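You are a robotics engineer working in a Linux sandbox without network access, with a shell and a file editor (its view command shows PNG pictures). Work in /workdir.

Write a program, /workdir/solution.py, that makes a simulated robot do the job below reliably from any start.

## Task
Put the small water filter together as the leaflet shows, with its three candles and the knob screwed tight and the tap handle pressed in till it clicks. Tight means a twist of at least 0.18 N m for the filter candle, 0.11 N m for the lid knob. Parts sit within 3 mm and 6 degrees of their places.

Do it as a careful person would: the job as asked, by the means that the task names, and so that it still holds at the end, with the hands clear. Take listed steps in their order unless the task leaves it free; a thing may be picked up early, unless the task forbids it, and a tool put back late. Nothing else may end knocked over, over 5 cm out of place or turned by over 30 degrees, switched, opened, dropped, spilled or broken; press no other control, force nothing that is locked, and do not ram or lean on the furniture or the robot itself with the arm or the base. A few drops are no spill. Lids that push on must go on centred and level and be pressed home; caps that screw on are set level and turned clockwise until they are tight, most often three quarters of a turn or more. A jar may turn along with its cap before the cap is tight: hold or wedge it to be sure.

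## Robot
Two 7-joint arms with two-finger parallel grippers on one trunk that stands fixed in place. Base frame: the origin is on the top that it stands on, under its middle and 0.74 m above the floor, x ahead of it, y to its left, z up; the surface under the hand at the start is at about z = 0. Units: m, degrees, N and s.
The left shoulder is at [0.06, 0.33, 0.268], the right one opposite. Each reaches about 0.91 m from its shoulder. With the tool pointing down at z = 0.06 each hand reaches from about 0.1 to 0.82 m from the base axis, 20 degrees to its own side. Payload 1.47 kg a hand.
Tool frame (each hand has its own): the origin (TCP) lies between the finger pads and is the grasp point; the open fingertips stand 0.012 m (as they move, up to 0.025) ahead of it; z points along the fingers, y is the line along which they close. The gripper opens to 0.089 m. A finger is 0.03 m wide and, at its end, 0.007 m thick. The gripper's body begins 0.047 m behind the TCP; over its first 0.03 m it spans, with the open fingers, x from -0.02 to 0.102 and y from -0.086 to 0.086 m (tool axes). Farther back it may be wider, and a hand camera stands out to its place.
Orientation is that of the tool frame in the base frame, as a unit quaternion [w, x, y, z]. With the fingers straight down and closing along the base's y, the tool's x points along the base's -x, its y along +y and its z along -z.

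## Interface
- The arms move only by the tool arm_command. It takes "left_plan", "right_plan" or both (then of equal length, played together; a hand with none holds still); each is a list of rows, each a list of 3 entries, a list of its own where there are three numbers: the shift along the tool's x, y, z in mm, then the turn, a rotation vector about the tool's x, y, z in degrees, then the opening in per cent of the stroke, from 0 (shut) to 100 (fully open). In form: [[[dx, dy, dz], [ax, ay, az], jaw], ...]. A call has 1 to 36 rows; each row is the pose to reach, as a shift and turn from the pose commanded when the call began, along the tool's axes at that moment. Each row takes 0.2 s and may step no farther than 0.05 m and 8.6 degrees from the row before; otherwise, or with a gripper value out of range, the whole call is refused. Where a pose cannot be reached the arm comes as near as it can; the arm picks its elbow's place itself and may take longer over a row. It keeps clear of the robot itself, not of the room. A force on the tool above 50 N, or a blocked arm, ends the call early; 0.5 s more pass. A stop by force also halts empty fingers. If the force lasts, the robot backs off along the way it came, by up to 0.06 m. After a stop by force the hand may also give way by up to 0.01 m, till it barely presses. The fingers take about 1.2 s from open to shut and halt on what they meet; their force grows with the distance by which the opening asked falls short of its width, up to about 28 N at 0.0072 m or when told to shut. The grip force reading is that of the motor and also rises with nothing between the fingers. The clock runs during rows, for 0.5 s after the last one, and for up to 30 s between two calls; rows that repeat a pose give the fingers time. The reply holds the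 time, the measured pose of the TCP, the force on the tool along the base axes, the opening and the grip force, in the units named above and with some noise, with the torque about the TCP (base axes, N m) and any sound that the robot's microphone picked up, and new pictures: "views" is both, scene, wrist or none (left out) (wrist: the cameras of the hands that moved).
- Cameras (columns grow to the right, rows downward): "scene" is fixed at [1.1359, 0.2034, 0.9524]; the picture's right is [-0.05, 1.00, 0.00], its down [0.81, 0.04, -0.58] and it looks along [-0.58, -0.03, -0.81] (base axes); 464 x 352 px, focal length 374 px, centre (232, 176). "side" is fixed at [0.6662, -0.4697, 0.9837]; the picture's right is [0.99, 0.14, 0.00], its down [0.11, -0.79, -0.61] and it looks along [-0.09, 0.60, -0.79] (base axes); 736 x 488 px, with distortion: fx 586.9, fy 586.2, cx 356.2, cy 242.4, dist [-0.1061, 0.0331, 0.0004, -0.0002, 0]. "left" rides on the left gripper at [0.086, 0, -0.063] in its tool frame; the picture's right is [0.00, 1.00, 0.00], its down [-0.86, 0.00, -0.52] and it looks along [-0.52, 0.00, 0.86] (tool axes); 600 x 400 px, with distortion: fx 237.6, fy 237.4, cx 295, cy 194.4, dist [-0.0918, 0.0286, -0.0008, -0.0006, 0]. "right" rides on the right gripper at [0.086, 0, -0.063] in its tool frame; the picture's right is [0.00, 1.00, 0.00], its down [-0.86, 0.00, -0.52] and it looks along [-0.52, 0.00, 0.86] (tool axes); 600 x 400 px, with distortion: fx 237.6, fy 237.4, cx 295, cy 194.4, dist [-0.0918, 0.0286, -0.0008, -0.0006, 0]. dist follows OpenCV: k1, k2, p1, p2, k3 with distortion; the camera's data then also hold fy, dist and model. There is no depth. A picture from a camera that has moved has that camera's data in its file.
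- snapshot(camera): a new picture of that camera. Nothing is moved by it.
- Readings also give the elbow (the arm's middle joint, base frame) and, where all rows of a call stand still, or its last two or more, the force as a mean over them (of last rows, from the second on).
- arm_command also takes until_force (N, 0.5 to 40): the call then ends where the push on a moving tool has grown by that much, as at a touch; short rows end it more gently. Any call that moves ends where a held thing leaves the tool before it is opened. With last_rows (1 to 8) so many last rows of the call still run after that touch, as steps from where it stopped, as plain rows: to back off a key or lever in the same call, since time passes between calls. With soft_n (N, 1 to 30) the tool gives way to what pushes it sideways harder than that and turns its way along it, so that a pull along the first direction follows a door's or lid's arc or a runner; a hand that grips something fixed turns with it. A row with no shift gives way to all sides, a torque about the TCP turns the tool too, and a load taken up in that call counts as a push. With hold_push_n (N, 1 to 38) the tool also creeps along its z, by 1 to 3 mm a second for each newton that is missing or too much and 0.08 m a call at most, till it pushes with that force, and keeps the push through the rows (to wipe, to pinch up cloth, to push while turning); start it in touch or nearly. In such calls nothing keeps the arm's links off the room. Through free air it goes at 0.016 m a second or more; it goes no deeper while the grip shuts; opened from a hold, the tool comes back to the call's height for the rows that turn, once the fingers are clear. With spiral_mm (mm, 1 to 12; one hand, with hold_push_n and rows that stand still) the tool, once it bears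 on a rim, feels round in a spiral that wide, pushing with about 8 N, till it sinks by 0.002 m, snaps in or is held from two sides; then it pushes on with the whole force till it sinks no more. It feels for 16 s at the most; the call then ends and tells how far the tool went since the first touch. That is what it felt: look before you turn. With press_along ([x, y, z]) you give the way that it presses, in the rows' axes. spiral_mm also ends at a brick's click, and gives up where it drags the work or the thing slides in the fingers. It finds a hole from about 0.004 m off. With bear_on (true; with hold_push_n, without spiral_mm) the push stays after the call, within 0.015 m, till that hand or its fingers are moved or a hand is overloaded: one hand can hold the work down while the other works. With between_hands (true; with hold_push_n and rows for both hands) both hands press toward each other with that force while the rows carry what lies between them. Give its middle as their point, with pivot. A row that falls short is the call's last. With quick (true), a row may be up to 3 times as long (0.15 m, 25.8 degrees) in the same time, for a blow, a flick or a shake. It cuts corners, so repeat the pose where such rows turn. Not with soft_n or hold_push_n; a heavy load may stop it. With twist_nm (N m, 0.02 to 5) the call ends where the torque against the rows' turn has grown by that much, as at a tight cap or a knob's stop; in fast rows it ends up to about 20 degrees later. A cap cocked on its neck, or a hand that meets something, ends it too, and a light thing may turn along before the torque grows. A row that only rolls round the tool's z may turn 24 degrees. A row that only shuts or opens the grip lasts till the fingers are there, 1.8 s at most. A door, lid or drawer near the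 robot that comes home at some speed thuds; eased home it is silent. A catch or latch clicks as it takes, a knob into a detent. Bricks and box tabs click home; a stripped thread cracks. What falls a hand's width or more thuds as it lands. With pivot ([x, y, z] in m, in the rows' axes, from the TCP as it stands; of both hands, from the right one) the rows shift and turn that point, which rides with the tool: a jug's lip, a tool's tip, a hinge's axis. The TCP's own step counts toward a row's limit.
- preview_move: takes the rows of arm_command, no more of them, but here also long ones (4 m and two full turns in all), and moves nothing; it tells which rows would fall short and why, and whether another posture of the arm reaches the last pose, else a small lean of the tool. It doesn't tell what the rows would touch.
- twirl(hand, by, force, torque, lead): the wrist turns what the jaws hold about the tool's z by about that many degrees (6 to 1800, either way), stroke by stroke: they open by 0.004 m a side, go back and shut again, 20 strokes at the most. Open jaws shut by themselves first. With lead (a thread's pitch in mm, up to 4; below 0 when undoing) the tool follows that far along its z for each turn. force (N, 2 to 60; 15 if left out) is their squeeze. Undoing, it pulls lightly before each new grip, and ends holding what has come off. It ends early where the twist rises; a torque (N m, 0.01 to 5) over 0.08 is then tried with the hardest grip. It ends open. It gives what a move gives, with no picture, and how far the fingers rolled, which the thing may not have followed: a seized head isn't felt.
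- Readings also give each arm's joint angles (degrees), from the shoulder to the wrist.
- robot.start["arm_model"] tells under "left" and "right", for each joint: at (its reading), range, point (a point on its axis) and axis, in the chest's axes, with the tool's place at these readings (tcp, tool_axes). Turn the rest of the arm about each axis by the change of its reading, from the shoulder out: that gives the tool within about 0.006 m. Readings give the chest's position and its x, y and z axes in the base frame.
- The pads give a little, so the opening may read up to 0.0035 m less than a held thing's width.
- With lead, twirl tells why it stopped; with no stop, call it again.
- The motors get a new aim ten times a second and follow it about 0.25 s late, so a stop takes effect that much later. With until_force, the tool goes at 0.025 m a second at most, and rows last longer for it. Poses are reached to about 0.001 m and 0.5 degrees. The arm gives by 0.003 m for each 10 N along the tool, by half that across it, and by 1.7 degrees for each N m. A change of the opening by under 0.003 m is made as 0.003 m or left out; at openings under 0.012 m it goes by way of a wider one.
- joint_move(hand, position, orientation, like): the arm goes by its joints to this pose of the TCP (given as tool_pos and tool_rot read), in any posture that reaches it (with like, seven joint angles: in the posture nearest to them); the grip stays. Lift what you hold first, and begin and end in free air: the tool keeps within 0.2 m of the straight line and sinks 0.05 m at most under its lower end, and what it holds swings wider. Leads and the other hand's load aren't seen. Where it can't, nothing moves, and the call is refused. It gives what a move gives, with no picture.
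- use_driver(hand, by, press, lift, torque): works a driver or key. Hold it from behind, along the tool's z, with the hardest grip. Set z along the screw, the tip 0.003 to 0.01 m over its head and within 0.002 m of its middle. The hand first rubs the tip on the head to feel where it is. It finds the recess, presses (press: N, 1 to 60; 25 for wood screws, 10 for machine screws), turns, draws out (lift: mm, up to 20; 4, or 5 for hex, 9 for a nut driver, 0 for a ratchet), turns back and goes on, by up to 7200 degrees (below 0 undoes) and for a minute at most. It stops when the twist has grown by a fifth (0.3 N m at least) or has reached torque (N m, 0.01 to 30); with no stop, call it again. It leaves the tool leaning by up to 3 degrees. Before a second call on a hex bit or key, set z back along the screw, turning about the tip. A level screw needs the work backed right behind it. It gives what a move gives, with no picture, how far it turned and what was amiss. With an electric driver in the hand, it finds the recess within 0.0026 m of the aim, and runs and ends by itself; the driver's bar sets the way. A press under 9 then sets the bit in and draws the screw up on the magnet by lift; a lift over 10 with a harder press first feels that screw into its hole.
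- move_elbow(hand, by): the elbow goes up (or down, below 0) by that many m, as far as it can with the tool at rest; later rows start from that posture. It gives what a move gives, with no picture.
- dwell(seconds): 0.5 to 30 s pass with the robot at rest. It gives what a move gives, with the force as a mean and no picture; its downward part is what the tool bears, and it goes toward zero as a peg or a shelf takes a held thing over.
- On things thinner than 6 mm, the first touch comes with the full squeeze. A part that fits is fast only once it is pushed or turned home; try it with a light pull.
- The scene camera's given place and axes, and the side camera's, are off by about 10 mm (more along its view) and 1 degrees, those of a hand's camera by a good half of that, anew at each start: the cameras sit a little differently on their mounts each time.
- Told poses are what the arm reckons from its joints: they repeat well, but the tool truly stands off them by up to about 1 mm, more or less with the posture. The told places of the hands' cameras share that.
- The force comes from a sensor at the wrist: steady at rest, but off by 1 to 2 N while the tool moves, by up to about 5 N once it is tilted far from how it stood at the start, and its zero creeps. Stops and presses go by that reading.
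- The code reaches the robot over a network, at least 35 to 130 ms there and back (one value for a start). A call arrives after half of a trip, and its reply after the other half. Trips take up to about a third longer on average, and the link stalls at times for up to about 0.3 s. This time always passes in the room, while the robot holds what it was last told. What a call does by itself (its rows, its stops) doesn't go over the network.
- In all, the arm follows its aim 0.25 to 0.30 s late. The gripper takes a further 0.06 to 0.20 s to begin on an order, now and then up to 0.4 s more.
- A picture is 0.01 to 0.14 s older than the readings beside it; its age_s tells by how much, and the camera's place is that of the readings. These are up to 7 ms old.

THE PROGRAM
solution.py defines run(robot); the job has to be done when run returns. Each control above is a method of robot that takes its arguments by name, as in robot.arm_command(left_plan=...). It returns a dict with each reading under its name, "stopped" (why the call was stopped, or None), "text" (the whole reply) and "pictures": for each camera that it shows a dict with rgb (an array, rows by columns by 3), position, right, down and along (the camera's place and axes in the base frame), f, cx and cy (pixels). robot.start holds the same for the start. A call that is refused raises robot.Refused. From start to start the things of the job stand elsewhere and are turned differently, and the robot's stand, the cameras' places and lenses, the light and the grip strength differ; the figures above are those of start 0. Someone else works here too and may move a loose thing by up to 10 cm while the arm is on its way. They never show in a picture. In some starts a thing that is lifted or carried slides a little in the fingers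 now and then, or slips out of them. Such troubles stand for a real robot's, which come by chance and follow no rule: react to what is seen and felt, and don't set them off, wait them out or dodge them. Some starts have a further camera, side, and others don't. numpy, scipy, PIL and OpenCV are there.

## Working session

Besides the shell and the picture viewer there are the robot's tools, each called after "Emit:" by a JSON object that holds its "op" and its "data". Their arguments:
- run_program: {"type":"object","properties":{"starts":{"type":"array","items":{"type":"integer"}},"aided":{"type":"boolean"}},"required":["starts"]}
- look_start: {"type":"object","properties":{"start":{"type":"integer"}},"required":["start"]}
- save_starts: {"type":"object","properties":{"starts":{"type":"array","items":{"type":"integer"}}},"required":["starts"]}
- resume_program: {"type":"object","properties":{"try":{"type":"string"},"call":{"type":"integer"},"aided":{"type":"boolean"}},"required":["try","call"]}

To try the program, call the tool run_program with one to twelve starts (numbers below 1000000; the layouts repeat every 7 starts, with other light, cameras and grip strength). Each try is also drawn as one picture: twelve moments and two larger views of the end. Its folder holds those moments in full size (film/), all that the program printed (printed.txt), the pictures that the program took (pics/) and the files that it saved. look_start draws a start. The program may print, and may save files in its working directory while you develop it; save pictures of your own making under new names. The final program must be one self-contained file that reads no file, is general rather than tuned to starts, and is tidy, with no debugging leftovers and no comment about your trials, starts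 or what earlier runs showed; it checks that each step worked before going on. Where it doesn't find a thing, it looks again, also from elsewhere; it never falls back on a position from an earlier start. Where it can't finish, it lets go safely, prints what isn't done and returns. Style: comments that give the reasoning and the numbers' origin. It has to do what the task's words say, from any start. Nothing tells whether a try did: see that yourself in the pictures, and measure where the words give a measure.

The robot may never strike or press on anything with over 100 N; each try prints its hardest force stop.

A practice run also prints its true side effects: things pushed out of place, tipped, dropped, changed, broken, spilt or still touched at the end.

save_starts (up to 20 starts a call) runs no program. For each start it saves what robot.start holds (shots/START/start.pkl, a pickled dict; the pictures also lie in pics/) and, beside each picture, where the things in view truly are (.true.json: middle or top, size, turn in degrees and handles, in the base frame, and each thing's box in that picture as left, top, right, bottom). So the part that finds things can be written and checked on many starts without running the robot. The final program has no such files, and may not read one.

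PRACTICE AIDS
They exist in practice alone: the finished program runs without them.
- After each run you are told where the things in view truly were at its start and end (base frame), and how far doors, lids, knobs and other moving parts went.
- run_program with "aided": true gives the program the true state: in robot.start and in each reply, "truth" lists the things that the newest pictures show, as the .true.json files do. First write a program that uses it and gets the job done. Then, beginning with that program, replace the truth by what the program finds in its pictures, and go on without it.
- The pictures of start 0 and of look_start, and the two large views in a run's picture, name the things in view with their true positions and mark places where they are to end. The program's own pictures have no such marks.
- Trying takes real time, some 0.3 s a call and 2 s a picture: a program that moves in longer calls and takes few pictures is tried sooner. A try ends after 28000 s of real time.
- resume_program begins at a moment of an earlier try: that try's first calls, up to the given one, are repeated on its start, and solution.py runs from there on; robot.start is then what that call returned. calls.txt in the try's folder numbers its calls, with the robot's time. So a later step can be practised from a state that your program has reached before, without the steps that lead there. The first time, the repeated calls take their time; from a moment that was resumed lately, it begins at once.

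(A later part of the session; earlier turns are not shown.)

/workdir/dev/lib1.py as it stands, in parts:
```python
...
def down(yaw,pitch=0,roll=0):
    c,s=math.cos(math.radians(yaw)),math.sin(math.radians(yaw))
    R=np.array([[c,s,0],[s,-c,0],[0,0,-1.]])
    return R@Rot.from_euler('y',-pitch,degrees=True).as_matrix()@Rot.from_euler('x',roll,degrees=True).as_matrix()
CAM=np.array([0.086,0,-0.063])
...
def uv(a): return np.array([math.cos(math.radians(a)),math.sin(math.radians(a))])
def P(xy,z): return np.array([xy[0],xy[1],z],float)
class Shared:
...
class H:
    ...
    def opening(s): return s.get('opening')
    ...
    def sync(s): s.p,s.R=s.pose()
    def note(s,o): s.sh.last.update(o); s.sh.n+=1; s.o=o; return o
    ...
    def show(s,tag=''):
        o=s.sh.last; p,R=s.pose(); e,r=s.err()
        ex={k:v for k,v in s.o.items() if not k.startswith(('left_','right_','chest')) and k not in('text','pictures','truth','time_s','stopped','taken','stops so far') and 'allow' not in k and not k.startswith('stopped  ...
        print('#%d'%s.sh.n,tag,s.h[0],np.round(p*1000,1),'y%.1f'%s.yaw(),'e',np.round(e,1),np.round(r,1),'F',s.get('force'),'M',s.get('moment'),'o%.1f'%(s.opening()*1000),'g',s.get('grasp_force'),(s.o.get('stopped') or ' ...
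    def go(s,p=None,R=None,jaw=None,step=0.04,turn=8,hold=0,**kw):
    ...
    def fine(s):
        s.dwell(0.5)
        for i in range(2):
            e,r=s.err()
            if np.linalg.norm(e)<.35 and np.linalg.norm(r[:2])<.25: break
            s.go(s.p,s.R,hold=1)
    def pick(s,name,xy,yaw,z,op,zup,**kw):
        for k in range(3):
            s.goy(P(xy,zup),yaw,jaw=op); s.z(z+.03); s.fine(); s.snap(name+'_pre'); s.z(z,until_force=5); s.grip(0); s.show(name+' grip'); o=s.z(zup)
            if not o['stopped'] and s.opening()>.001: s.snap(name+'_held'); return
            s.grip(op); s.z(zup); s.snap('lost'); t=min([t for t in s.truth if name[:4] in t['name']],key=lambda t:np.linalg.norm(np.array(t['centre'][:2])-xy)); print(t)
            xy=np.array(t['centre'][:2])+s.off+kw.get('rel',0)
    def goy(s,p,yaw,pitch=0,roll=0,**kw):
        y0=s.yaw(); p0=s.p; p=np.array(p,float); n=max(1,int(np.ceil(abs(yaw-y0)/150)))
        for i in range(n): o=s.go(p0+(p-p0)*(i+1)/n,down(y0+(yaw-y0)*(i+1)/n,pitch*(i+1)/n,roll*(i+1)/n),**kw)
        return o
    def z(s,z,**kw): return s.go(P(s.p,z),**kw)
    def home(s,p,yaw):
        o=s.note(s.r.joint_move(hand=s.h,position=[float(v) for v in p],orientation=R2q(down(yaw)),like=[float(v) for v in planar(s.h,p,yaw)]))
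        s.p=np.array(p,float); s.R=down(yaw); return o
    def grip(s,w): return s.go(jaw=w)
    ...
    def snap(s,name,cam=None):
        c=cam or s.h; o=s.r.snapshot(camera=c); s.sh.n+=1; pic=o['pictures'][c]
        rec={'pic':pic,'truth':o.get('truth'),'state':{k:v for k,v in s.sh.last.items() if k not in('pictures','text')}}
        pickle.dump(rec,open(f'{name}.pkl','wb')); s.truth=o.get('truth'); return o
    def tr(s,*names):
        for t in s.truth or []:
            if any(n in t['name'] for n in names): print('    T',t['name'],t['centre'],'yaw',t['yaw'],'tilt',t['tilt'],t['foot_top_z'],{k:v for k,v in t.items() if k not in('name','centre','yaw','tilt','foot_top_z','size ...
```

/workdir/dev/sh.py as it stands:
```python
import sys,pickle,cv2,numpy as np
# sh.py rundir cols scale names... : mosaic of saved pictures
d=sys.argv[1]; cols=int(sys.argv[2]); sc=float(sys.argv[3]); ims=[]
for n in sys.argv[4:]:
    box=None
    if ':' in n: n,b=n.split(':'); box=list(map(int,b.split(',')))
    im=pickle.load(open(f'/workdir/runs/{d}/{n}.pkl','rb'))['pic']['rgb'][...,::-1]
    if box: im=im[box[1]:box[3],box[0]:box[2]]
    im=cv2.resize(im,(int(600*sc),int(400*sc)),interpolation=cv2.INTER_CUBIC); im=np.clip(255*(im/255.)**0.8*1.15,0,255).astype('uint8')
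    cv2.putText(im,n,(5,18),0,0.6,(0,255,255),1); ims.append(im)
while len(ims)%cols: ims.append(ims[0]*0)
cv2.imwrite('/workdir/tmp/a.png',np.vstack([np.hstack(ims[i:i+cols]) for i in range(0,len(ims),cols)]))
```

Emit:
{"op": "resume_program", "data": {"try": "007_start0", "call": 16, "aided": true}}

```text
start 0: the program ran to its end; ended at 121 s after 64 calls; force stops 0; side effects: none; picture: runs/008_start0/film.png
truly, at the start (base frame, m): small filter tank middle [0.443, 0.085, 0.068], turned 53.0 degrees; mineral cartridge middle [0.588, 0.43, 0.049], turned 140.0 degrees; candle plate middle [0.619, 0.286, 0.017], turned 135.0 degrees; candle seal middle [0.594, -0.023, 0.004], turned 19.0 degrees; candle seal middle [0.598, 0.112, 0.004], turned -60.0 degrees; candle seal middle [0.654, 0.0, 0.004], turned 139.0 degrees; large gasket middle [0.177, 0.011, 0.029], turned -53.0 degrees; upper chamber middle [0.35, -0.079, 0.058], turned -53.0 degrees; strainer middle [0.177, 0.011, 0.012], turned -53.0 degrees; small filter lid middle [0.756, 0.162, 0.022], turned -137.0 degrees; tap handle middle [0.514, 0.242, 0.018], turned -60.0 degrees; filter candle middle [0.633, 0.504, 0.043], turned 162.0 degrees; filter candle middle [0.686, 0.452, 0.043], turned 159.0 degrees; filter candle middle [0.45, 0.276, 0.043], turned -55.0 degrees; lid knob middle [0.562, 0.202, 0.011], turned -45.0 degrees; water filter leaflet middle [0.4, 0.522, 0.133], turned 55.0 degrees
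truly, at the end (base frame, m): small filter tank middle [0.443, 0.085, 0.068], turned 54.0 degrees; mineral cartridge middle [0.637, 0.438, 0.049], turned 138.0 degrees; candle plate middle [0.42, 0.102, 0.144], turned 53.0 degrees; candle seal middle [0.594, -0.023, 0.004], turned 19.0 degrees; candle seal middle [0.598, 0.112, 0.004], turned -60.0 degrees; candle seal middle [0.654, 0.0, 0.004], turned 139.0 degrees; large gasket middle [0.177, 0.011, 0.029], turned -53.0 degrees; upper chamber middle [0.35, -0.079, 0.058], turned -53.0 degrees; strainer middle [0.177, 0.011, 0.012], turned -53.0 degrees; small filter lid middle [0.756, 0.162, 0.022], turned -137.0 degrees; tap handle middle [0.516, 0.033, 0.064], turned -127.0 degrees; filter candle middle [0.633, 0.504, 0.043], turned 162.0 degrees; filter candle middle [0.687, 0.453, 0.043], turned 159.0 degrees; filter candle middle [0.45, 0.276, 0.043], turned -55.0 degrees; lid knob middle [0.562, 0.202, 0.011], turned -45.0 degrees; water filter leaflet middle [0.4, 0.522, 0.133], turned 55.0 degrees
515.2  32.2 106.8] y-37.0 e [0.8 0.3 0. ] [ 0.3 -0.5  0. ] F [-5.2, -4.2, 15.4] M [-0.11, 0.13, 0.0] o0.0 g 22.2  
#12    l [362.5 145.5 158.8] y143.0 e [ 0.1 -0.2  0. ] [ 0.2  0.3 -0.3] F [-7.2, 3.6, 15.7] M [0.11, 0.15, 0.01] o0.0 g 21.9  
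#13 press20 r [516.3  32.2 106. ] y-37.0 e [1.9 0.3 0. ] [ 0.4 -0.6  0. ] F [-6.0, -5.5, 19.2] M [-0.13, 0.18, 0.0] o0.0 g 21.7  
#13    l [362.8 144.9 159.7] y143.0 e [ 0.4 -0.8  0.9] [ 0.1 -0.1 -0.3] F [-4.9, 1.5, 14.3] M [0.03, 0.1, 0.02] o0.0 g 21.7  
#14 press25 r [517.1  32.3 104.8] y-37.0 e [2.7 0.4 0. ] [ 0.4 -0.6  0. ] F [-7.0, -7.0, 23.7] M [-0.18, 0.22, 0.02] o0.0 g 22.7  
#14    l [364.  144.2 160.9] y143.0 e [ 1.6 -1.5  2.1] [-0.1 -0.4 -0.3] F [-3.6, 0.0, 15.0] M [0.02, 0.07, 0.03] o0.0 g 22.3  
#15 press30 r [517.7  31.8 103.7] y-37.0 e [0. 0. 0.] [ 0.5 -0.8  0.1] F [-8.1, -9.7, 29.0] M [-0.19, 0.27, 0.11] o0.0 g 22.1  {'heard': 'snap'}
#15    l [364.  142.7 161.6] y143.0 e [ 1.6 -3.   2.8] [-0.4 -0.5 -0.3] F [-3.6, -2.5, 15.8] M [-0.02, 0.11, 0.03] o0.0 g 22.3  
#16 press36 r [518.9  31.5 103.1] y-37.0 e [ 1.2 -0.3  0. ] [ 0.6 -0.8  0.1] F [-9.1, -11.8, 34.5] M [-0.2, 0.37, 0.16] o0.0 g 22.1  
#16    l [365.3 141.1 163. ] y143.0 e [ 2.9 -4.6  4.2] [-0.6 -0.7 -0.3] F [-0.5, -5.0, 14.2] M [-0.15, 0.02, 0.02] o0.0 g 21.8  
    T small filter tank [0.443, 0.085, 0.068] yaw 54.0 tilt 0 [0.0, 0.135] 
    T tap handle [0.516, 0.033, 0.064] yaw -127.0 tilt 0 [0.046, 0.082] 
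#30 cart grip l [585.9 431.6  96.6] y-60.0 e [-0.9  0.8 -0.4] [-0.1  0.3  0.1] F [0.1, 0.2, -0.2] M [0.01, 0.01, 0.0] o14.0 g 28.2  
#33 STOP l [587.4 430.6 208. ] y-60.0 e [ 0.6 -0.2  0. ] [ 0.1  0.1 -0.4] F [-0.1, -0.1, -0.2] M [0.01, 0.0, 0.0] o0.0 g 23.1 stopped in row 1 (left hand): the held thing left the tool 
#36 cart down l [418.1 104.   89.4] y-30.0 e [-0.6  0.7 -0.6] [-0.1 -0.2  0.3] F [0.1, 0.0, -0.3] M [0.02, 0.02, 0.01] o0.0 g 22.9  
    T small filter tank [0.443, 0.085, 0.068] yaw 54.0 tilt 0 [0.0, 0.135] 
    T mineral cartridge [0.637, 0.438, 0.049] yaw 138.0 tilt 0 [0.0, 0.097] 
#47 plate grip l [617.7 287.2  40.6] y-15.5 e [-0.4  0.3 -0.4] [-0.1  0.  -0. ] F [-0.3, -0.2, -0.1] M [0.1, -0.04, 0.03] o14.0 g 27.7  
#57 plate down l [418.8 103.2 167.8] y-97.0 e [ 0.1 -0.1  0. ] [-0.2 -0.1 -0.4] F [-0.3, 0.2, -0.3] M [0.0, -0.01, 0.01] o14.0 g 28.2 stopped in row 1 (left hand): UF 
    T small filter tank [0.443, 0.085, 0.068] yaw 54.0 tilt 0 [0.0, 0.135] 
    T candle plate [0.42, 0.102, 0.144] yaw 53.0 tilt 0 [0.127, 0.161]
```

```bash
cd /workdir/runs/008_start0; head -12 printed.txt | cut -c1-220; ls film; sed -n 28,37p calls.txt
```

```text
#6 rim l [362.2 145.7 158.9] y143.0 e [-0.2 -0.   0. ] [ 0.1  0.4 -0.3] F [-0.4, 0.3, 1.0] M [0.0, 0.02, 0.0] o0.0 g 21.8 stopped in row 2 (left hand): UF 
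#7 bear l [362.4 145.6 158.8] y143.0 e [ 0.  -0.1  0. ] [ 0.2  0.3 -0.3] F [-7.3, 3.9, 16.0] M [0.08, 0.17, 0.0] o0.0 g 21.9  
#9 over r [514.6  32.7 125.9] y-37.0 e [0.2 0.8 0.9] [ 0.3  0.1 -0.1] F [0.1, -0.1, 0.4] M [0.01, 0.0, 0.01] o0.0 g 22.4  
#10 touch r [514.7  31.7 107.1] y-37.0 e [ 0.3 -0.2  0. ] [ 0.3 -0.3  0. ] F [0.0, -0.2, 0.6] M [0.01, 0.02, 0.01] o0.0 g 22.9 stopped in row 1 (right hand): UF 
#11 press10 r [515.1  32.2 106.9] y-37.0 e [0.7 0.3 0. ] [ 0.3 -0.5 -0.1] F [-3.4, -3.8, 10.9] M [-0.08, 0.08, 0.0] o0.0 g 21.8  
#11    l [362.5 145.5 158.8] y143.0 e [ 0.1 -0.2  0. ] [ 0.2  0.3 -0.3] F [-7.4, 3.8, 15.7] M [0.09, 0.15, 0.01] o0.0 g 22.3  
#12 press15 r [515.2  32.2 106.8] y-37.0 e [0.8 0.3 0. ] [ 0.3 -0.5  0. ] F [-5.2, -4.2, 15.4] M [-0.11, 0.13, 0.0] o0.0 g 22.2  
#12    l [362.5 145.5 158.8] y143.0 e [ 0.1 -0.2  0. ] [ 0.2  0.3 -0.3] F [-7.2, 3.6, 15.7] M [0.11, 0.15, 0.01] o0.0 g 21.9  
#13 press20 r [516.3  32.2 106. ] y-37.0 e [1.9 0.3 0. ] [ 0.4 -0.6  0. ] F [-6.0, -5.5, 19.2] M [-0.13, 0.18, 0.0] o0.0 g 21.7  
#13    l [362.8 144.9 159.7] y143.0 e [ 0.4 -0.8  0.9] [ 0.1 -0.1 -0.3] F [-4.9, 1.5, 14.3] M [0.03, 0.1, 0.02] o0.0 g 21.7  
#14 press25 r [517.1  32.3 104.8] y-37.0 e [2.7 0.4 0. ] [ 0.4 -0.6  0. ] F [-7.0, -7.0, 23.7] M [-0.18, 0.22, 0.02] o0.0 g 22.7  
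#14    l [364.  144.2 160.9] y143.0 e [ 1.6 -1.5  2.1] [-0.1 -0.4 -0.3] F [-3.6, 0.0, 15.0] M [0.02, 0.07, 0.03] o0.0 g 22.3  
00_0s.png
01_15s.png
02_26s.png
03_32s.png
04_46s.png
05_57s.png
06_68s.png
07_79s.png
08_92s.png
09_99s.png
10_111s.png
11_121s.png
28 51.4 s arm_command
29 52.8 s arm_command
30 54.2 s arm_command
31 55.7 s arm_command
32 57.1 s arm_command
33 58.3 s arm_command
34 58.4 s snapshot
35 61.5 s arm_command
36 62.5 s arm_command
37 64.2 s arm_command
```

View /workdir/runs/008_start0/film.png

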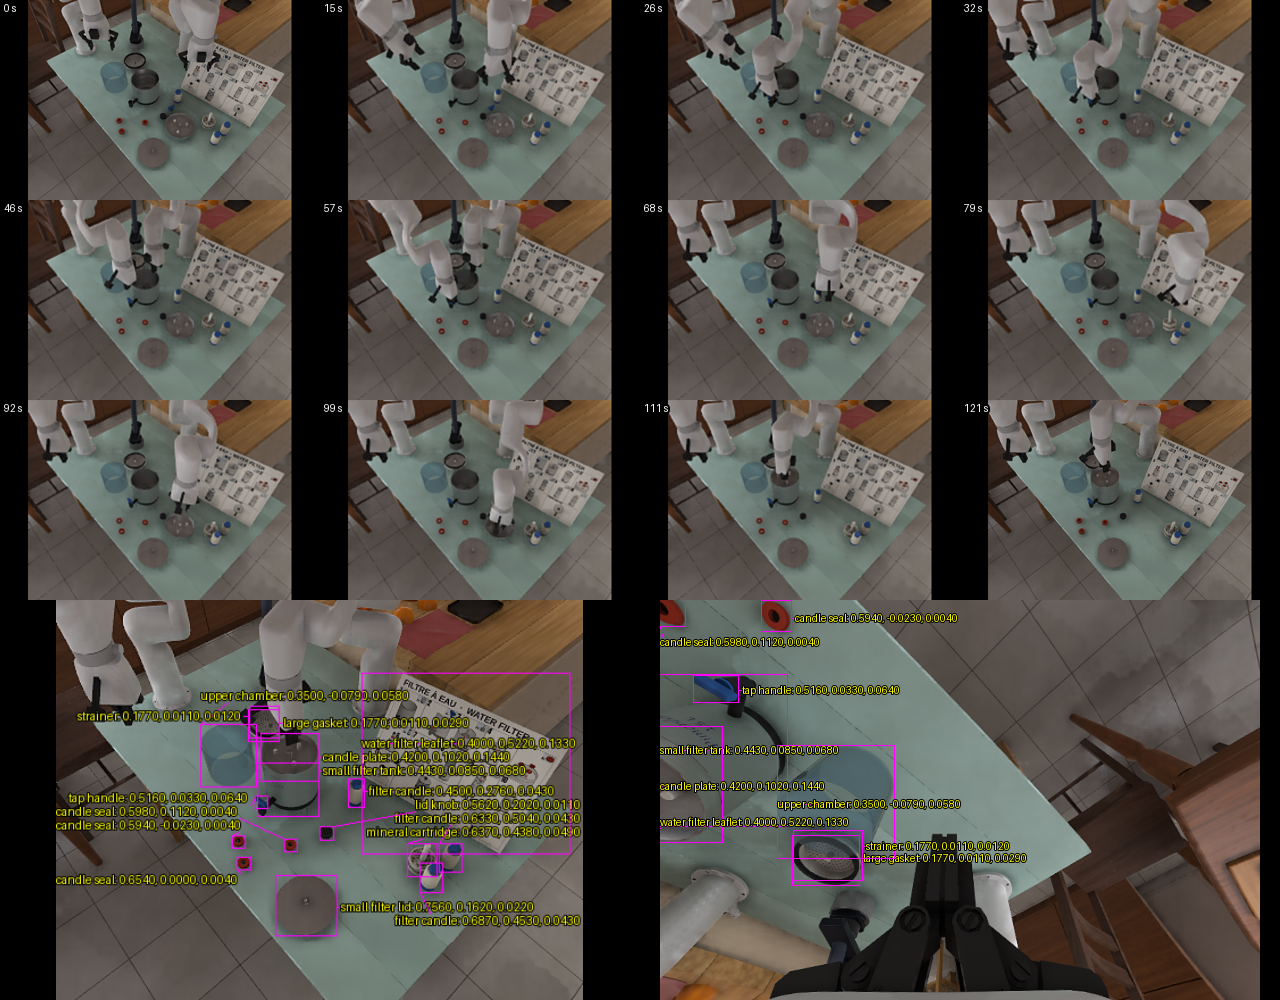

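```bash
cd /workdir/dev
cat > e7.py <<'EOF'
def run(robot):
    sh=Shared(robot); L=H(sh,'left'); R=H(sh,'right')
    C=np.array([.4188,.1032]); 
    for k,(xy,a) in enumerate([([.598,.112],23),([.594,-.023],-97),([.654,0],143)]):
        st=C+.036*uv(a); yaw=a if a<100 else a-180
        L.pick('seal%d'%k,np.array(xy)+L.off,-10,.0262,.045,.22)
        L.goy(P(st,.22),yaw); L.z(.19); L.fine(); L.snap('s%d_over'%k); L.tr('seal'); L.z(.16,until_force=4); L.show('down'); L.snap('s%d_down'%k); L.grip(.04); L.z(.22); L.snap('s%d_done'%k); L.tr('seal','plate')
    for k,(xy,hy,a) in enumerate([([.45,.276],-55,23),([.686,.452],159,-97),([.633,.504],162,143)]):
        st=C+.036*uv(a); yaw=(hy+30)%60-30
        L.goy([.52,.3,.22],yaw)
        L.pick('cand%d'%k,np.array(xy)+L.off,yaw,.098,.045,.2)
        L.go([.55,.3,.28]); L.goy(P(st,.28),0); L.z(.262); L.fine(); L.snap('c%d_over'%k); L.z(.235,until_force=4); L.show('down'); L.snap('c%d_down'%k); L.tr('candle')
        for i in range(4):
            o=L.note(robot.twirl(hand='left',by=720,force=15,torque=0.25,lead=2)); L.show('twirl'); L.sync(); L.jaw=L.opening(); R.snap('x'); L.snap('c%d_tw'%k); L.tr('filter candle','plate','tank')
            if i==0: print(o['text'][-400:])
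            if o['stopped']: break
        L.z(.3)
EOF
cat lib1.py e7.py > ../solution.py; tail -2 ../runs/008_start0/calls.txt
```

```text
79 121.0 s arm_command
80 121.1 s snapshot
```

Emit:
{"op": "resume_program", "data": {"try": "008_start0", "call": 64, "aided": true}}

```text
start 0: the program ran to its end; ended at 306 s after 133 calls; force stops 0; side effects: none; picture: runs/009_start0/film.png
truly, at the start (base frame, m): small filter tank middle [0.443, 0.085, 0.068], turned 53.0 degrees; mineral cartridge middle [0.588, 0.43, 0.049], turned 140.0 degrees; candle plate middle [0.619, 0.286, 0.017], turned 135.0 degrees; candle seal middle [0.594, -0.023, 0.004], turned 19.0 degrees; candle seal middle [0.598, 0.112, 0.004], turned -60.0 degrees; candle seal middle [0.654, 0.0, 0.004], turned 139.0 degrees; large gasket middle [0.177, 0.011, 0.029], turned -53.0 degrees; upper chamber middle [0.35, -0.079, 0.058], turned -53.0 degrees; strainer middle [0.177, 0.011, 0.012], turned -53.0 degrees; small filter lid middle [0.756, 0.162, 0.022], turned -137.0 degrees; tap handle middle [0.514, 0.242, 0.018], turned -60.0 degrees; filter candle middle [0.633, 0.504, 0.043], turned 162.0 degrees; filter candle middle [0.686, 0.452, 0.043], turned 159.0 degrees; filter candle middle [0.45, 0.276, 0.043], turned -55.0 degrees; lid knob middle [0.562, 0.202, 0.011], turned -45.0 degrees; water filter leaflet middle [0.4, 0.522, 0.133], turned 55.0 degrees
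truly, at the end (base frame, m): small filter tank middle [0.443, 0.085, 0.068], turned 54.0 degrees; mineral cartridge middle [0.42, 0.103, 0.073], turned 168.0 degrees; candle plate middle [0.619, 0.286, 0.017], turned 135.0 degrees; candle seal middle [0.412, 0.048, 0.028], turned 22.0 degrees; candle seal middle [0.476, 0.122, 0.039], turned -27.0 degrees; candle seal middle [0.376, 0.132, 0.028], turned 50.0 degrees; large gasket middle [0.177, 0.011, 0.029], turned -53.0 degrees; upper chamber middle [0.35, -0.079, 0.058], turned -53.0 degrees; strainer middle [0.177, 0.011, 0.012], turned -53.0 degrees; small filter lid middle [0.756, 0.162, 0.022], turned -137.0 degrees; tap handle middle [0.516, 0.033, 0.064], turned -127.0 degrees; filter candle middle [0.382, 0.126, 0.099], turned -11.0 degrees; filter candle middle [0.411, 0.058, 0.099], turned -9.0 degrees; filter candle middle [0.46, 0.121, 0.099], turned 112.0 degrees; lid knob middle [0.562, 0.202, 0.011], turned -45.0 degrees; water filter leaflet middle [0.4, 0.522, 0.133], turned 55.0 degrees
ank [0.443, 0.085, 0.068] yaw 54.0 tilt 0 [0.0, 0.135] 
    T candle plate [0.619, 0.286, 0.017] yaw 135.0 tilt 0 [0.0, 0.034] 
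    T filter candle [0.633, 0.504, 0.043] yaw 162.0 tilt 0 [0.0, 0.086] 
    T filter candle [0.411, 0.058, 0.099] yaw -9.0 tilt 14 [0.052, 0.145] 
    T filter candle [0.46, 0.121, 0.099] yaw 112.0 tilt 13 [0.053, 0.146] 
0.0, -0.4, 0.4]
right_mean force: [-0.03, -0.42, 0.35]
right_moment: [0.06, -0.01, 0.0]
right_opening: 0.0
right_grasp_force: 22.7
right_joint angles: [11.8, -15.3, -0.1, 121.0, 0.2, 74.4, 11.5]
right_elbow: [0.0339, -0.3359, 0.565]
chest position: [0.0001, 0.0, 0.268]
chest axes: [[1.0, 0.0, 0.0], [0.0, 1.0, 0.0], [0.0, 0.0, 1.0]]
fingers rolled: 190.0
strokes: 2
stopped: the grip shut on nothing
#118 cand2 grip l [631.3 504.7  97.9] y-18.0 e [-0.5 -0.1 -0.1] [ 0.3 -0.3  0.1] F [0.2, -0.2, 0.1] M [0.02, 0.02, 0.0] o27.9 g 27.6  
#128 down l [389.6 125.5 234.9] y0.0 e [-0.4  0.6 -0.1] [-0.2  0.2 -0.1] F [0.1, -0.1, -0.9] M [0.01, 0.02, 0.0] o27.9 g 27.9  
    T candle plate [0.619, 0.286, 0.017] yaw 135.0 tilt 0 [0.0, 0.034] 
    T candle seal [0.412, 0.048, 0.028] yaw 22.0 tilt 180 [0.024, 0.032] 
    T candle seal [0.476, 0.122, 0.039] yaw -27.0 tilt 70 [0.02, 0.058] 
    T candle seal [0.376, 0.132, 0.028] yaw 50.0 tilt 180 [0.024, 0.032] 
    T filter candle [0.392, 0.124, 0.18] yaw 179.0 tilt 2 [0.137, 0.224] 
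    T filter candle [0.411, 0.058, 0.099] yaw -9.0 tilt 14 [0.052, 0.145] 
    T filter candle [0.46, 0.121, 0.099] yaw 112.0 tilt 13 [0.053, 0.146] 
#130 twirl l [389.6 125.  231.1] y0.0 e [-0.4  0.1 -3.9] [ -0.3  -0.1 -10.1] F [0.3, 0.0, 0.0] M [0.0, 0.04, -0.01] o0.0 g 22.2 the grip shut on nothing {'fingers rolled': 190.0, 'strokes': 2}
    T small filter tank [0.443, 0.085, 0.068] yaw 54.0 tilt 0 [0.0, 0.135] 
    T candle plate [0.619, 0.286, 0.017] yaw 135.0 tilt 0 [0.0, 0.034] 
    T filter candle [0.382, 0.126, 0.099] yaw -11.0 tilt 10 [0.053, 0.146] 
    T filter candle [0.411, 0.058, 0.099] yaw -9.0 tilt 14 [0.052, 0.145] 
    T filter candle [0.46, 0.121, 0.099] yaw 112.0 tilt 13 [0.053, 0.146] 
.0, -0.4, 0.2]
right_mean force: [0.01, -0.39, 0.21]
right_moment: [0.04, -0.02, -0.01]
right_opening: 0.0
right_grasp_force: 22.5
right_joint angles: [11.8, -15.3, -0.1, 121.0, 0.2, 74.4, 11.5]
right_elbow: [0.0339, -0.3359, 0.565]
chest position: [0.0001, 0.0, 0.268]
chest axes: [[1.0, 0.0, 0.0], [0.0, 1.0, 0.0], [0.0, 0.0, 1.0]]
fingers rolled: 190.0
strokes: 2
stopped: the grip shut on nothing
```

```bash
cd /workdir/dev; sed -i "s/if i==0: print(o\['text'\]\[-400:\])/pass/; s/R.snap('x'); //; s/L.tr('filter candle','plate','tank')/L.tr('filter candle','plate')/" e7.py; sed -i "s/if any(n in t\['name'\] for n in names): print/if any(n in t['name'] for n in names) and (t['centre'][2]>.1 or 'candle' not in t['name']): print/" lib1.py; cat lib1.py e7.py > ../solution.py
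```

```text
(no output)
```

Emit:
{"op": "resume_program", "data": {"try": "008_start0", "call": 80, "aided": true}}

```text
start 0: the program ran to its end; ended at 332 s after 132 calls; force stops 0; side effects: none; picture: runs/010_start0/film.png
truly, at the start (base frame, m): small filter tank middle [0.443, 0.085, 0.068], turned 53.0 degrees; mineral cartridge middle [0.588, 0.43, 0.049], turned 140.0 degrees; candle plate middle [0.619, 0.286, 0.017], turned 135.0 degrees; candle seal middle [0.594, -0.023, 0.004], turned 19.0 degrees; candle seal middle [0.598, 0.112, 0.004], turned -60.0 degrees; candle seal middle [0.654, 0.0, 0.004], turned 139.0 degrees; large gasket middle [0.177, 0.011, 0.029], turned -53.0 degrees; upper chamber middle [0.35, -0.079, 0.058], turned -53.0 degrees; strainer middle [0.177, 0.011, 0.012], turned -53.0 degrees; small filter lid middle [0.756, 0.162, 0.022], turned -137.0 degrees; tap handle middle [0.514, 0.242, 0.018], turned -60.0 degrees; filter candle middle [0.633, 0.504, 0.043], turned 162.0 degrees; filter candle middle [0.686, 0.452, 0.043], turned 159.0 degrees; filter candle middle [0.45, 0.276, 0.043], turned -55.0 degrees; lid knob middle [0.562, 0.202, 0.011], turned -45.0 degrees; water filter leaflet middle [0.4, 0.522, 0.133], turned 55.0 degrees
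truly, at the end (base frame, m): small filter tank middle [0.443, 0.085, 0.068], turned 54.0 degrees; mineral cartridge middle [0.42, 0.103, 0.073], turned 166.0 degrees; candle plate middle [0.619, 0.286, 0.017], turned 135.0 degrees; candle seal middle [0.41, 0.049, 0.034], turned 20.0 degrees; candle seal middle [0.474, 0.121, 0.038], turned -38.0 degrees; candle seal middle [0.375, 0.116, 0.034], turned 7.0 degrees; large gasket middle [0.177, 0.011, 0.029], turned -53.0 degrees; upper chamber middle [0.35, -0.079, 0.058], turned -53.0 degrees; strainer middle [0.177, 0.011, 0.012], turned -53.0 degrees; small filter lid middle [0.756, 0.162, 0.022], turned -137.0 degrees; tap handle middle [0.516, 0.033, 0.064], turned -127.0 degrees; filter candle middle [0.382, 0.128, 0.099], turned -21.0 degrees; filter candle middle [0.413, 0.057, 0.099], turned -5.0 degrees; filter candle middle [0.464, 0.11, 0.099], turned 124.0 degrees; lid knob middle [0.562, 0.202, 0.011], turned -45.0 degrees; water filter leaflet middle [0.4, 0.522, 0.133], turned 55.0 degrees
-0.1, 0.9] M [0.0, 0.02, 0.01] o24.4 g 27.8  
    T candle seal [0.453, 0.117, 0.167] yaw -26.0 tilt 0 [0.163, 0.171] 
#17 down l [451.5 117.7 160.2] y23.0 e [-0.4  0.4  0.2] [ 0.2  0.  -0.2] F [-0.1, 0.0, 0.0] M [-0.01, -0.03, 0.0] o24.4 g 28.5  
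#29 seal1 grip l [593.4 -22.5  27. ] y-10.0 e [ 0.6 -0.3  0.8] [ 0.1 -0.2 -0.1] F [0.8, 0.0, 1.3] M [-0.01, 0.01, -0.01] o24.1 g 27.4  
    T candle seal [0.415, 0.068, 0.166] yaw -68.0 tilt 0 [0.162, 0.17] 
#38 down l [413.5  67.8 160.5] y-97.0 e [-0.9  0.3  0.5] [ 0.   0.3 -0.3] F [0.0, 0.0, -0.1] M [0.0, 0.0, 0.01] o24.1 g 28.0  
#50 seal2 grip l [653.    1.   26.3] y-10.0 e [0.2 0.2 0.1] [0. 0. 0.] F [0.3, 0.1, 1.1] M [-0.03, 0.03, 0.0] o23.7 g 27.9  
    T candle seal [0.392, 0.125, 0.167] yaw 109.0 tilt 0 [0.163, 0.171] 
#59 down l [389.4 124.6 160. ] y-37.0 e [-0.6 -0.3  0. ] [-0.1  0.   0. ] F [0.1, 0.0, -0.1] M [-0.02, 0.02, 0.0] o23.7 g 27.4  
#72 cand0 grip l [448.7 276.7  98. ] y5.0 e [-0.1 -0.1  0. ] [ 0.1  0.1 -0.1] F [0.2, 0.1, -0.1] M [-0.02, 0.03, -0.01] o27.9 g 27.9  
#82 down l [451.7 117.2 234.9] y0.0 e [-0.2 -0.1 -0.1] [-0.2 -0.1 -0.1] F [0.2, 0.0, -1.2] M [-0.01, 0.03, 0.0] o27.6 g 27.9  
    T filter candle [0.453, 0.117, 0.18] yaw -64.0 tilt 1 [0.137, 0.223] 
#84 twirl l [451.6 117.4 230.4] y0.0 e [-0.3  0.1 -4.6] [-0.1 -0.3 -0.3] F [0.0, -0.1, -0.1] M [0.0, 0.0, 0.0] o0.0 g 22.8 the grip shut on nothing {'fingers rolled': 180.0, 'strokes': 2}
#95 cand1 grip l [684.8 452.6  98.4] y-21.0 e [-0.  -0.2  0.4] [ 0.2 -0.2  0.1] F [0.1, -0.1, 0.0] M [0.0, 0.01, -0.01] o27.9 g 27.6  
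#105 down l [414.5  67.2 235.5] y0.0 e [ 0.1 -0.3  0.5] [ 0.  -0.1  0.1] F [0.3, -0.4, -0.8] M [0.05, 0.01, -0.01] o27.6 g 28.2  
    T filter candle [0.416, 0.067, 0.179] yaw -176.0 tilt 1 [0.135, 0.222] 
#107 twirl l [414.7  67.2 231.4] y0.0 e [ 0.3 -0.3 -3.6] [  0.2  -0.1 -10.2] F [-0.1, -0.1, -0.1] M [0.0, -0.02, 0.0] o0.0 g 22.5 the grip shut on nothing {'fingers rolled': 190.0, 'strokes': 2}
#118 cand2 grip l [631.7 504.3  98.5] y-18.0 e [-0.1 -0.5  0.5] [ 0.2 -0.1 -0.1] F [0.1, 0.0, 0.1] M [0.01, 0.01, 0.01] o27.9 g 27.8  
#128 down l [389.4 124.6 235.3] y0.0 e [-0.6 -0.3  0.3] [0.  0.1 0. ] F [0.2, 0.0, -0.9] M [-0.03, 0.02, 0.0] o27.6 g 28.3  
    T filter candle [0.391, 0.125, 0.179] yaw 172.0 tilt 1 [0.135, 0.222] 
#130 twirl l [389.1 125.6 231.1] y0.0 e [-0.9  0.7 -3.9] [ -0.1   0.2 -10.1] F [0.3, -0.1, 0.1] M [0.01, 0.04, -0.01] o0.0 g 21.9 the grip shut on nothing {'fingers rolled': 190.0, 'strokes': 2}
```

```bash
cd /workdir/runs/010_start0; cut -c1-250 printed.txt | head -70
```

```text
#8 seal0 grip l [597.6 112.7  26.1] y-10.0 e [ 0.8 -0.1 -0.1] [-0.1 -0.2  0.1] F [0.0, -0.1, 0.9] M [0.0, 0.02, 0.01] o24.4 g 27.8  
    T candle seal [0.453, 0.117, 0.167] yaw -26.0 tilt 0 [0.163, 0.171] 
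#17 down l [451.5 117.7 160.2] y23.0 e [-0.4  0.4  0.2] [ 0.2  0.  -0.2] F [-0.1, 0.0, 0.0] M [-0.01, -0.03, 0.0] o24.4 g 28.5  
#29 seal1 grip l [593.4 -22.5  27. ] y-10.0 e [ 0.6 -0.3  0.8] [ 0.1 -0.2 -0.1] F [0.8, 0.0, 1.3] M [-0.01, 0.01, -0.01] o24.1 g 27.4  
    T candle seal [0.415, 0.068, 0.166] yaw -68.0 tilt 0 [0.162, 0.17] 
#38 down l [413.5  67.8 160.5] y-97.0 e [-0.9  0.3  0.5] [ 0.   0.3 -0.3] F [0.0, 0.0, -0.1] M [0.0, 0.0, 0.01] o24.1 g 28.0  
#50 seal2 grip l [653.    1.   26.3] y-10.0 e [0.2 0.2 0.1] [0. 0. 0.] F [0.3, 0.1, 1.1] M [-0.03, 0.03, 0.0] o23.7 g 27.9  
    T candle seal [0.392, 0.125, 0.167] yaw 109.0 tilt 0 [0.163, 0.171] 
#59 down l [389.4 124.6 160. ] y-37.0 e [-0.6 -0.3  0. ] [-0.1  0.   0. ] F [0.1, 0.0, -0.1] M [-0.02, 0.02, 0.0] o23.7 g 27.4  
#72 cand0 grip l [448.7 276.7  98. ] y5.0 e [-0.1 -0.1  0. ] [ 0.1  0.1 -0.1] F [0.2, 0.1, -0.1] M [-0.02, 0.03, -0.01] o27.9 g 27.9  
#82 down l [451.7 117.2 234.9] y0.0 e [-0.2 -0.1 -0.1] [-0.2 -0.1 -0.1] F [0.2, 0.0, -1.2] M [-0.01, 0.03, 0.0] o27.6 g 27.9  
    T filter candle [0.453, 0.117, 0.18] yaw -64.0 tilt 1 [0.137, 0.223] 
#84 twirl l [451.6 117.4 230.4] y0.0 e [-0.3  0.1 -4.6] [-0.1 -0.3 -0.3] F [0.0, -0.1, -0.1] M [0.0, 0.0, 0.0] o0.0 g 22.8 the grip shut on nothing {'fingers rolled': 180.0, 'strokes': 2}
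#95 cand1 grip l [684.8 452.6  98.4] y-21.0 e [-0.  -0.2  0.4] [ 0.2 -0.2  0.1] F [0.1, -0.1, 0.0] M [0.0, 0.01, -0.01] o27.9 g 27.6  
#105 down l [414.5  67.2 235.5] y0.0 e [ 0.1 -0.3  0.5] [ 0.  -0.1  0.1] F [0.3, -0.4, -0.8] M [0.05, 0.01, -0.01] o27.6 g 28.2  
    T filter candle [0.416, 0.067, 0.179] yaw -176.0 tilt 1 [0.135, 0.222] 
#107 twirl l [414.7  67.2 231.4] y0.0 e [ 0.3 -0.3 -3.6] [  0.2  -0.1 -10.2] F [-0.1, -0.1, -0.1] M [0.0, -0.02, 0.0] o0.0 g 22.5 the grip shut on nothing {'fingers rolled': 190.0, 'strokes': 2}
#118 cand2 grip l [631.7 504.3  98.5] y-18.0 e [-0.1 -0.5  0.5] [ 0.2 -0.1 -0.1] F [0.1, 0.0, 0.1] M [0.01, 0.01, 0.01] o27.9 g 27.8  
#128 down l [389.4 124.6 235.3] y0.0 e [-0.6 -0.3  0.3] [0.  0.1 0. ] F [0.2, 0.0, -0.9] M [-0.03, 0.02, 0.0] o27.6 g 28.3  
    T filter candle [0.391, 0.125, 0.179] yaw 172.0 tilt 1 [0.135, 0.222] 
#130 twirl l [389.1 125.6 231.1] y0.0 e [-0.9  0.7 -3.9] [ -0.1   0.2 -10.1] F [0.3, -0.1, 0.1] M [0.01, 0.04, -0.01] o0.0 g 21.9 the grip shut on nothing {'fingers rolled': 190.0, 'strokes': 2}
```

```bash
cd /workdir/dev
sed -i "s/def pick(s,name,xy,yaw,z,op,zup,\*\*kw)/def pick(s,name,xy,yaw,z,op,zup,shut=0,**kw)/; s/s.z(z,until_force=5); s.grip(0)/s.z(z,until_force=5); s.grip(shut)/" lib1.py
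cat > e7.py <<'EOF'
def run(robot):
    sh=Shared(robot); L=H(sh,'left'); R=H(sh,'right')
    R.go([0.35,-0.33,0.3]); R.home([0.45,-0.2,0.3],-90)
    Rr=down(-90,30); cam=np.array([0.45,-0.16,0.33]); R.go(cam-Rr@CAM,Rr)
    L.z(0.36); L.home([0.55,0.25,0.3],-15)
    C=np.array([.4188,.1032]); 
    L.pick('plate',np.array([.6181,.2869]),-15.5,.041,.03,.21)
    L.goy(P(C,.21),-97); L.z(.185); L.fine(); L.snap('p_low'); L.z(.155,until_force=5); L.show('plate down'); L.grip(.03); L.z(.24); L.snap('p_done'); L.tr('plate')
    for k,(xy,a) in enumerate([([.598,.112],23),([.594,-.023],-97),([.654,0],143)]):
        st=C+.036*uv(a); yaw=a if a<100 else a-180
        L.pick('seal%d'%k,np.array(xy)+L.off,-10,.0265,.045,.22,shut=[.0285,.028,.027][k])
        L.goy(P(st,.22),yaw); L.z(.19); L.fine(); L.snap('s%d_over'%k); L.tr('seal'); L.z(.16,until_force=4); L.show('down'); L.snap('s%d_down'%k); L.grip(.04); L.z(.22); L.snap('s%d_done'%k); L.tr('seal','plate')
EOF
cat lib1.py e7.py > ../solution.py
```

```text
(no output)
```

Emit:
{"op": "run_program", "data": {"starts": [0], "aided": true}}

```text
start 0: the program ran to its end; ended at 121 s after 98 calls; force stops 0; side effects: none; picture: runs/011_start0/film.png
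truly, at the start (base frame, m): small filter tank middle [0.443, 0.085, 0.068], turned 53.0 degrees; mineral cartridge middle [0.588, 0.43, 0.049], turned 140.0 degrees; candle plate middle [0.619, 0.286, 0.017], turned 135.0 degrees; candle seal middle [0.594, -0.023, 0.004], turned 19.0 degrees; candle seal middle [0.598, 0.112, 0.004], turned -60.0 degrees; candle seal middle [0.654, 0.0, 0.004], turned 139.0 degrees; large gasket middle [0.177, 0.011, 0.029], turned -53.0 degrees; upper chamber middle [0.35, -0.079, 0.058], turned -53.0 degrees; strainer middle [0.177, 0.011, 0.012], turned -53.0 degrees; small filter lid middle [0.756, 0.162, 0.022], turned -137.0 degrees; tap handle middle [0.514, 0.242, 0.018], turned -60.0 degrees; filter candle middle [0.633, 0.504, 0.043], turned 162.0 degrees; filter candle middle [0.686, 0.452, 0.043], turned 159.0 degrees; filter candle middle [0.45, 0.276, 0.043], turned -55.0 degrees; lid knob middle [0.562, 0.202, 0.011], turned -45.0 degrees; water filter leaflet middle [0.4, 0.522, 0.133], turned 55.0 degrees
truly, at the end (base frame, m): small filter tank middle [0.443, 0.085, 0.068], turned 53.0 degrees; mineral cartridge middle [0.588, 0.43, 0.049], turned 140.0 degrees; candle plate middle [0.419, 0.103, 0.144], turned 53.0 degrees; candle seal middle [0.415, 0.067, 0.159], turned -63.0 degrees; candle seal middle [0.453, 0.118, 0.16], turned -26.0 degrees; candle seal middle [0.39, 0.125, 0.159], turned 106.0 degrees; large gasket middle [0.177, 0.011, 0.029], turned -53.0 degrees; upper chamber middle [0.35, -0.079, 0.058], turned -53.0 degrees; strainer middle [0.177, 0.011, 0.012], turned -53.0 degrees; small filter lid middle [0.756, 0.162, 0.022], turned -137.0 degrees; tap handle middle [0.514, 0.242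, 0.018], turned -60.0 degrees; filter candle middle [0.633, 0.504, 0.043], turned 162.0 degrees; filter candle middle [0.686, 0.452, 0.043], turned 159.0 degrees; filter candle middle [0.45, 0.276, 0.043], turned -55.0 degrees; lid knob middle [0.562, 0.202, 0.011], turned -45.0 degrees; water filter leaflet middle [0.4, 0.522, 0.133], turned 55.0 degrees
 (left hand): UF 
    T candle plate [0.42, 0.102, 0.144] yaw 53.0 tilt 0 [0.127, 0.161] 
    T candle seal [0.453, 0.118, 0.16] yaw -26.0 tilt 2 [0.156, 0.165] 
#53 seal1 grip l [591.9 -22.2  26.7] y-10.0 e [-0.9  0.   0.2] [-0.1  0.   0.2] F [-0.1, -0.1, 0.4] M [0.01, 0.0, 0.01] o26.0 g 21.5  
#54 STOP l [591.5 -22.1  66.4] y-10.0 e [-1.3  0.1  0. ] [-0.1  0.   0.2] F [-0.1, 0.0, -0.3] M [0.0, 0.0, -0.01] o27.6 g 0.0 stopped in row 2 (left hand): the held thing left the tool 
{'name': 'candle seal', 'centre': [0.594, -0.022, 0.004], 'size': [0.03, 0.029, 0.008], 'yaw': 19.0, 'tilt': 0, 'foot_top_z': [0.0, 0.008]}
#64 seal1 grip l [592.6 -20.8  26.3] y-10.0 e [-0.2  0.4 -0.2] [ 0.1 -0.1  0. ] F [0.0, -0.1, -0.1] M [0.02, -0.01, 0.01] o28.3 g 2.4  
    T candle seal [0.415, 0.067, 0.167] yaw -67.0 tilt 1 [0.163, 0.171] 
    T candle seal [0.453, 0.118, 0.16] yaw -26.0 tilt 2 [0.156, 0.165] 
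#73 STOP l [414.5  66.9 173.3] y-97.0 e [ 0.1 -0.6  0. ] [ 0.   0.  -0.1] F [0.8, 0.4, 2.0] M [0.03, 0.0, -0.01] o28.3 g 2.5 stopped in row 1 (left hand): the held thing left the tool 
#73 down l [414.5  66.9 173.3] y-97.0 e [ 0.1 -0.6  0. ] [ 0.   0.  -0.1] F [0.8, 0.4, 2.0] M [0.03, 0.0, -0.01] o28.3 g 2.5 stopped in row 1 (left hand): the held thing left the tool 
    T candle plate [0.42, 0.102, 0.144] yaw 53.0 tilt 0 [0.127, 0.161] 
    T candle seal [0.415, 0.067, 0.159] yaw -63.0 tilt 1 [0.154, 0.163] 
    T candle seal [0.453, 0.118, 0.16] yaw -26.0 tilt 2 [0.156, 0.165] 
#85 seal2 grip l [653.5   1.3  27.1] y-10.0 e [0.7 0.5 0.6] [ 0.2  0.2 -0.4] F [0.0, -0.1, 0.3] M [0.03, 0.01, 0.01] o27.9 g 2.2  
    T candle seal [0.415, 0.067, 0.159] yaw -63.0 tilt 1 [0.154, 0.163] 
    T candle seal [0.453, 0.118, 0.16] yaw -26.0 tilt 2 [0.156, 0.165] 
    T candle seal [0.391, 0.125, 0.167] yaw 106.0 tilt 1 [0.162, 0.171] 
#94 STOP l [390.1 124.4 181. ] y-37.0 e [ 0.1 -0.5  0. ] [ 0.1 -0.5 -0.4] F [-0.1, 0.0, -1.2] M [0.0, 0.02, 0.0] o28.3 g 3.8 stopped in row 1 (left hand): the held thing left the tool 
#94 down l [390.1 124.4 181. ] y-37.0 e [ 0.1 -0.5  0. ] [ 0.1 -0.5 -0.4] F [-0.1, 0.0, -1.2] M [0.0, 0.02, 0.0] o28.3 g 3.8 stopped in row 1 (left hand): the held thing left the tool 
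    T candle plate [0.419, 0.103, 0.144] yaw 53.0 tilt 0 [0.127, 0.161] 
    T candle seal [0.415, 0.067, 0.159] yaw -63.0 tilt 1 [0.154, 0.163] 
    T candle seal [0.453, 0.118, 0.16] yaw -26.0 tilt 2 [0.156, 0.165] 
    T candle seal [0.39, 0.125, 0.159] yaw 106.0 tilt 2 [0.155, 0.164]
```

```bash
cd /workdir/runs/011_start0; cut -c1-250 printed.txt | head -12; tail -1 calls.txt
```

```text
#12 plate grip l [617.8 286.8  40.8] y-15.5 e [-0.3 -0.1 -0.2] [ 0.2 -0.   0.1] F [-0.1, 0.2, -0.1] M [0.06, -0.02, 0.04] o14.0 g 28.4  
#21 plate down l [419.5 102.6 168. ] y-97.0 e [ 0.7 -0.6  0. ] [0.  0.2 0.1] F [0.2, 0.0, -1.3] M [-0.02, -0.05, 0.01] o14.0 g 28.0 stopped in row 1 (left hand): UF 
    T candle plate [0.42, 0.102, 0.144] yaw 53.0 tilt 0 [0.127, 0.161] 
#32 seal0 grip l [596.7 112.9  26.2] y-10.0 e [-0.1  0.1 -0.3] [0.3 0.3 0. ] F [0.2, 0.0, 0.0] M [-0.01, 0.03, 0.01] o29.3 g 2.3  
    T candle seal [0.453, 0.118, 0.168] yaw -26.0 tilt 0 [0.164, 0.172] 
#41 down l [451.7 117.  181.8] y23.0 e [-0.2 -0.3  0. ] [ 0.4 -0.   0.2] F [-0.3, 0.0, -1.6] M [0.02, -0.02, -0.01] o29.6 g 3.0 stopped in row 1 (left hand): UF 
    T candle plate [0.42, 0.102, 0.144] yaw 53.0 tilt 0 [0.127, 0.161] 
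    T candle seal [0.453, 0.118, 0.16] yaw -26.0 tilt 2 [0.156, 0.165] 
#53 seal1 grip l [591.9 -22.2  26.7] y-10.0 e [-0.9  0.   0.2] [-0.1  0.   0.2] F [-0.1, -0.1, 0.4] M [0.01, 0.0, 0.01] o26.0 g 21.5  
#54 STOP l [591.5 -22.1  66.4] y-10.0 e [-1.3  0.1  0. ] [-0.1  0.   0.2] F [-0.1, 0.0, -0.3] M [0.0, 0.0, -0.01] o27.6 g 0.0 stopped in row 2 (left hand): the held thing left the tool 
{'name': 'candle seal', 'centre': [0.594, -0.022, 0.004], 'size': [0.03, 0.029, 0.008], 'yaw': 19.0, 'tilt': 0, 'foot_top_z': [0.0, 0.008]}
#64 seal1 grip l [592.6 -20.8  26.3] y-10.0 e [-0.2  0.4 -0.2] [ 0.1 -0.1  0. ] F [0.0, -0.1, -0.1] M [0.02, -0.01, 0.01] o28.3 g 2.4  
98 121.0 s snapshot
```

```bash
cd /workdir/dev; python3 sh.py 011_start0 3 0.9 seal0_held:210,150,390,270 s0_over:210,150,390,270 s0_down:210,150,390,270 s0_done:210,90,390,210 s1_over:210,150,390,270 s1_down:210,150,390,270 s2_down:210,150,390,270 s2_done:150,80,450,280 p_low
```

```text
(no output)
```

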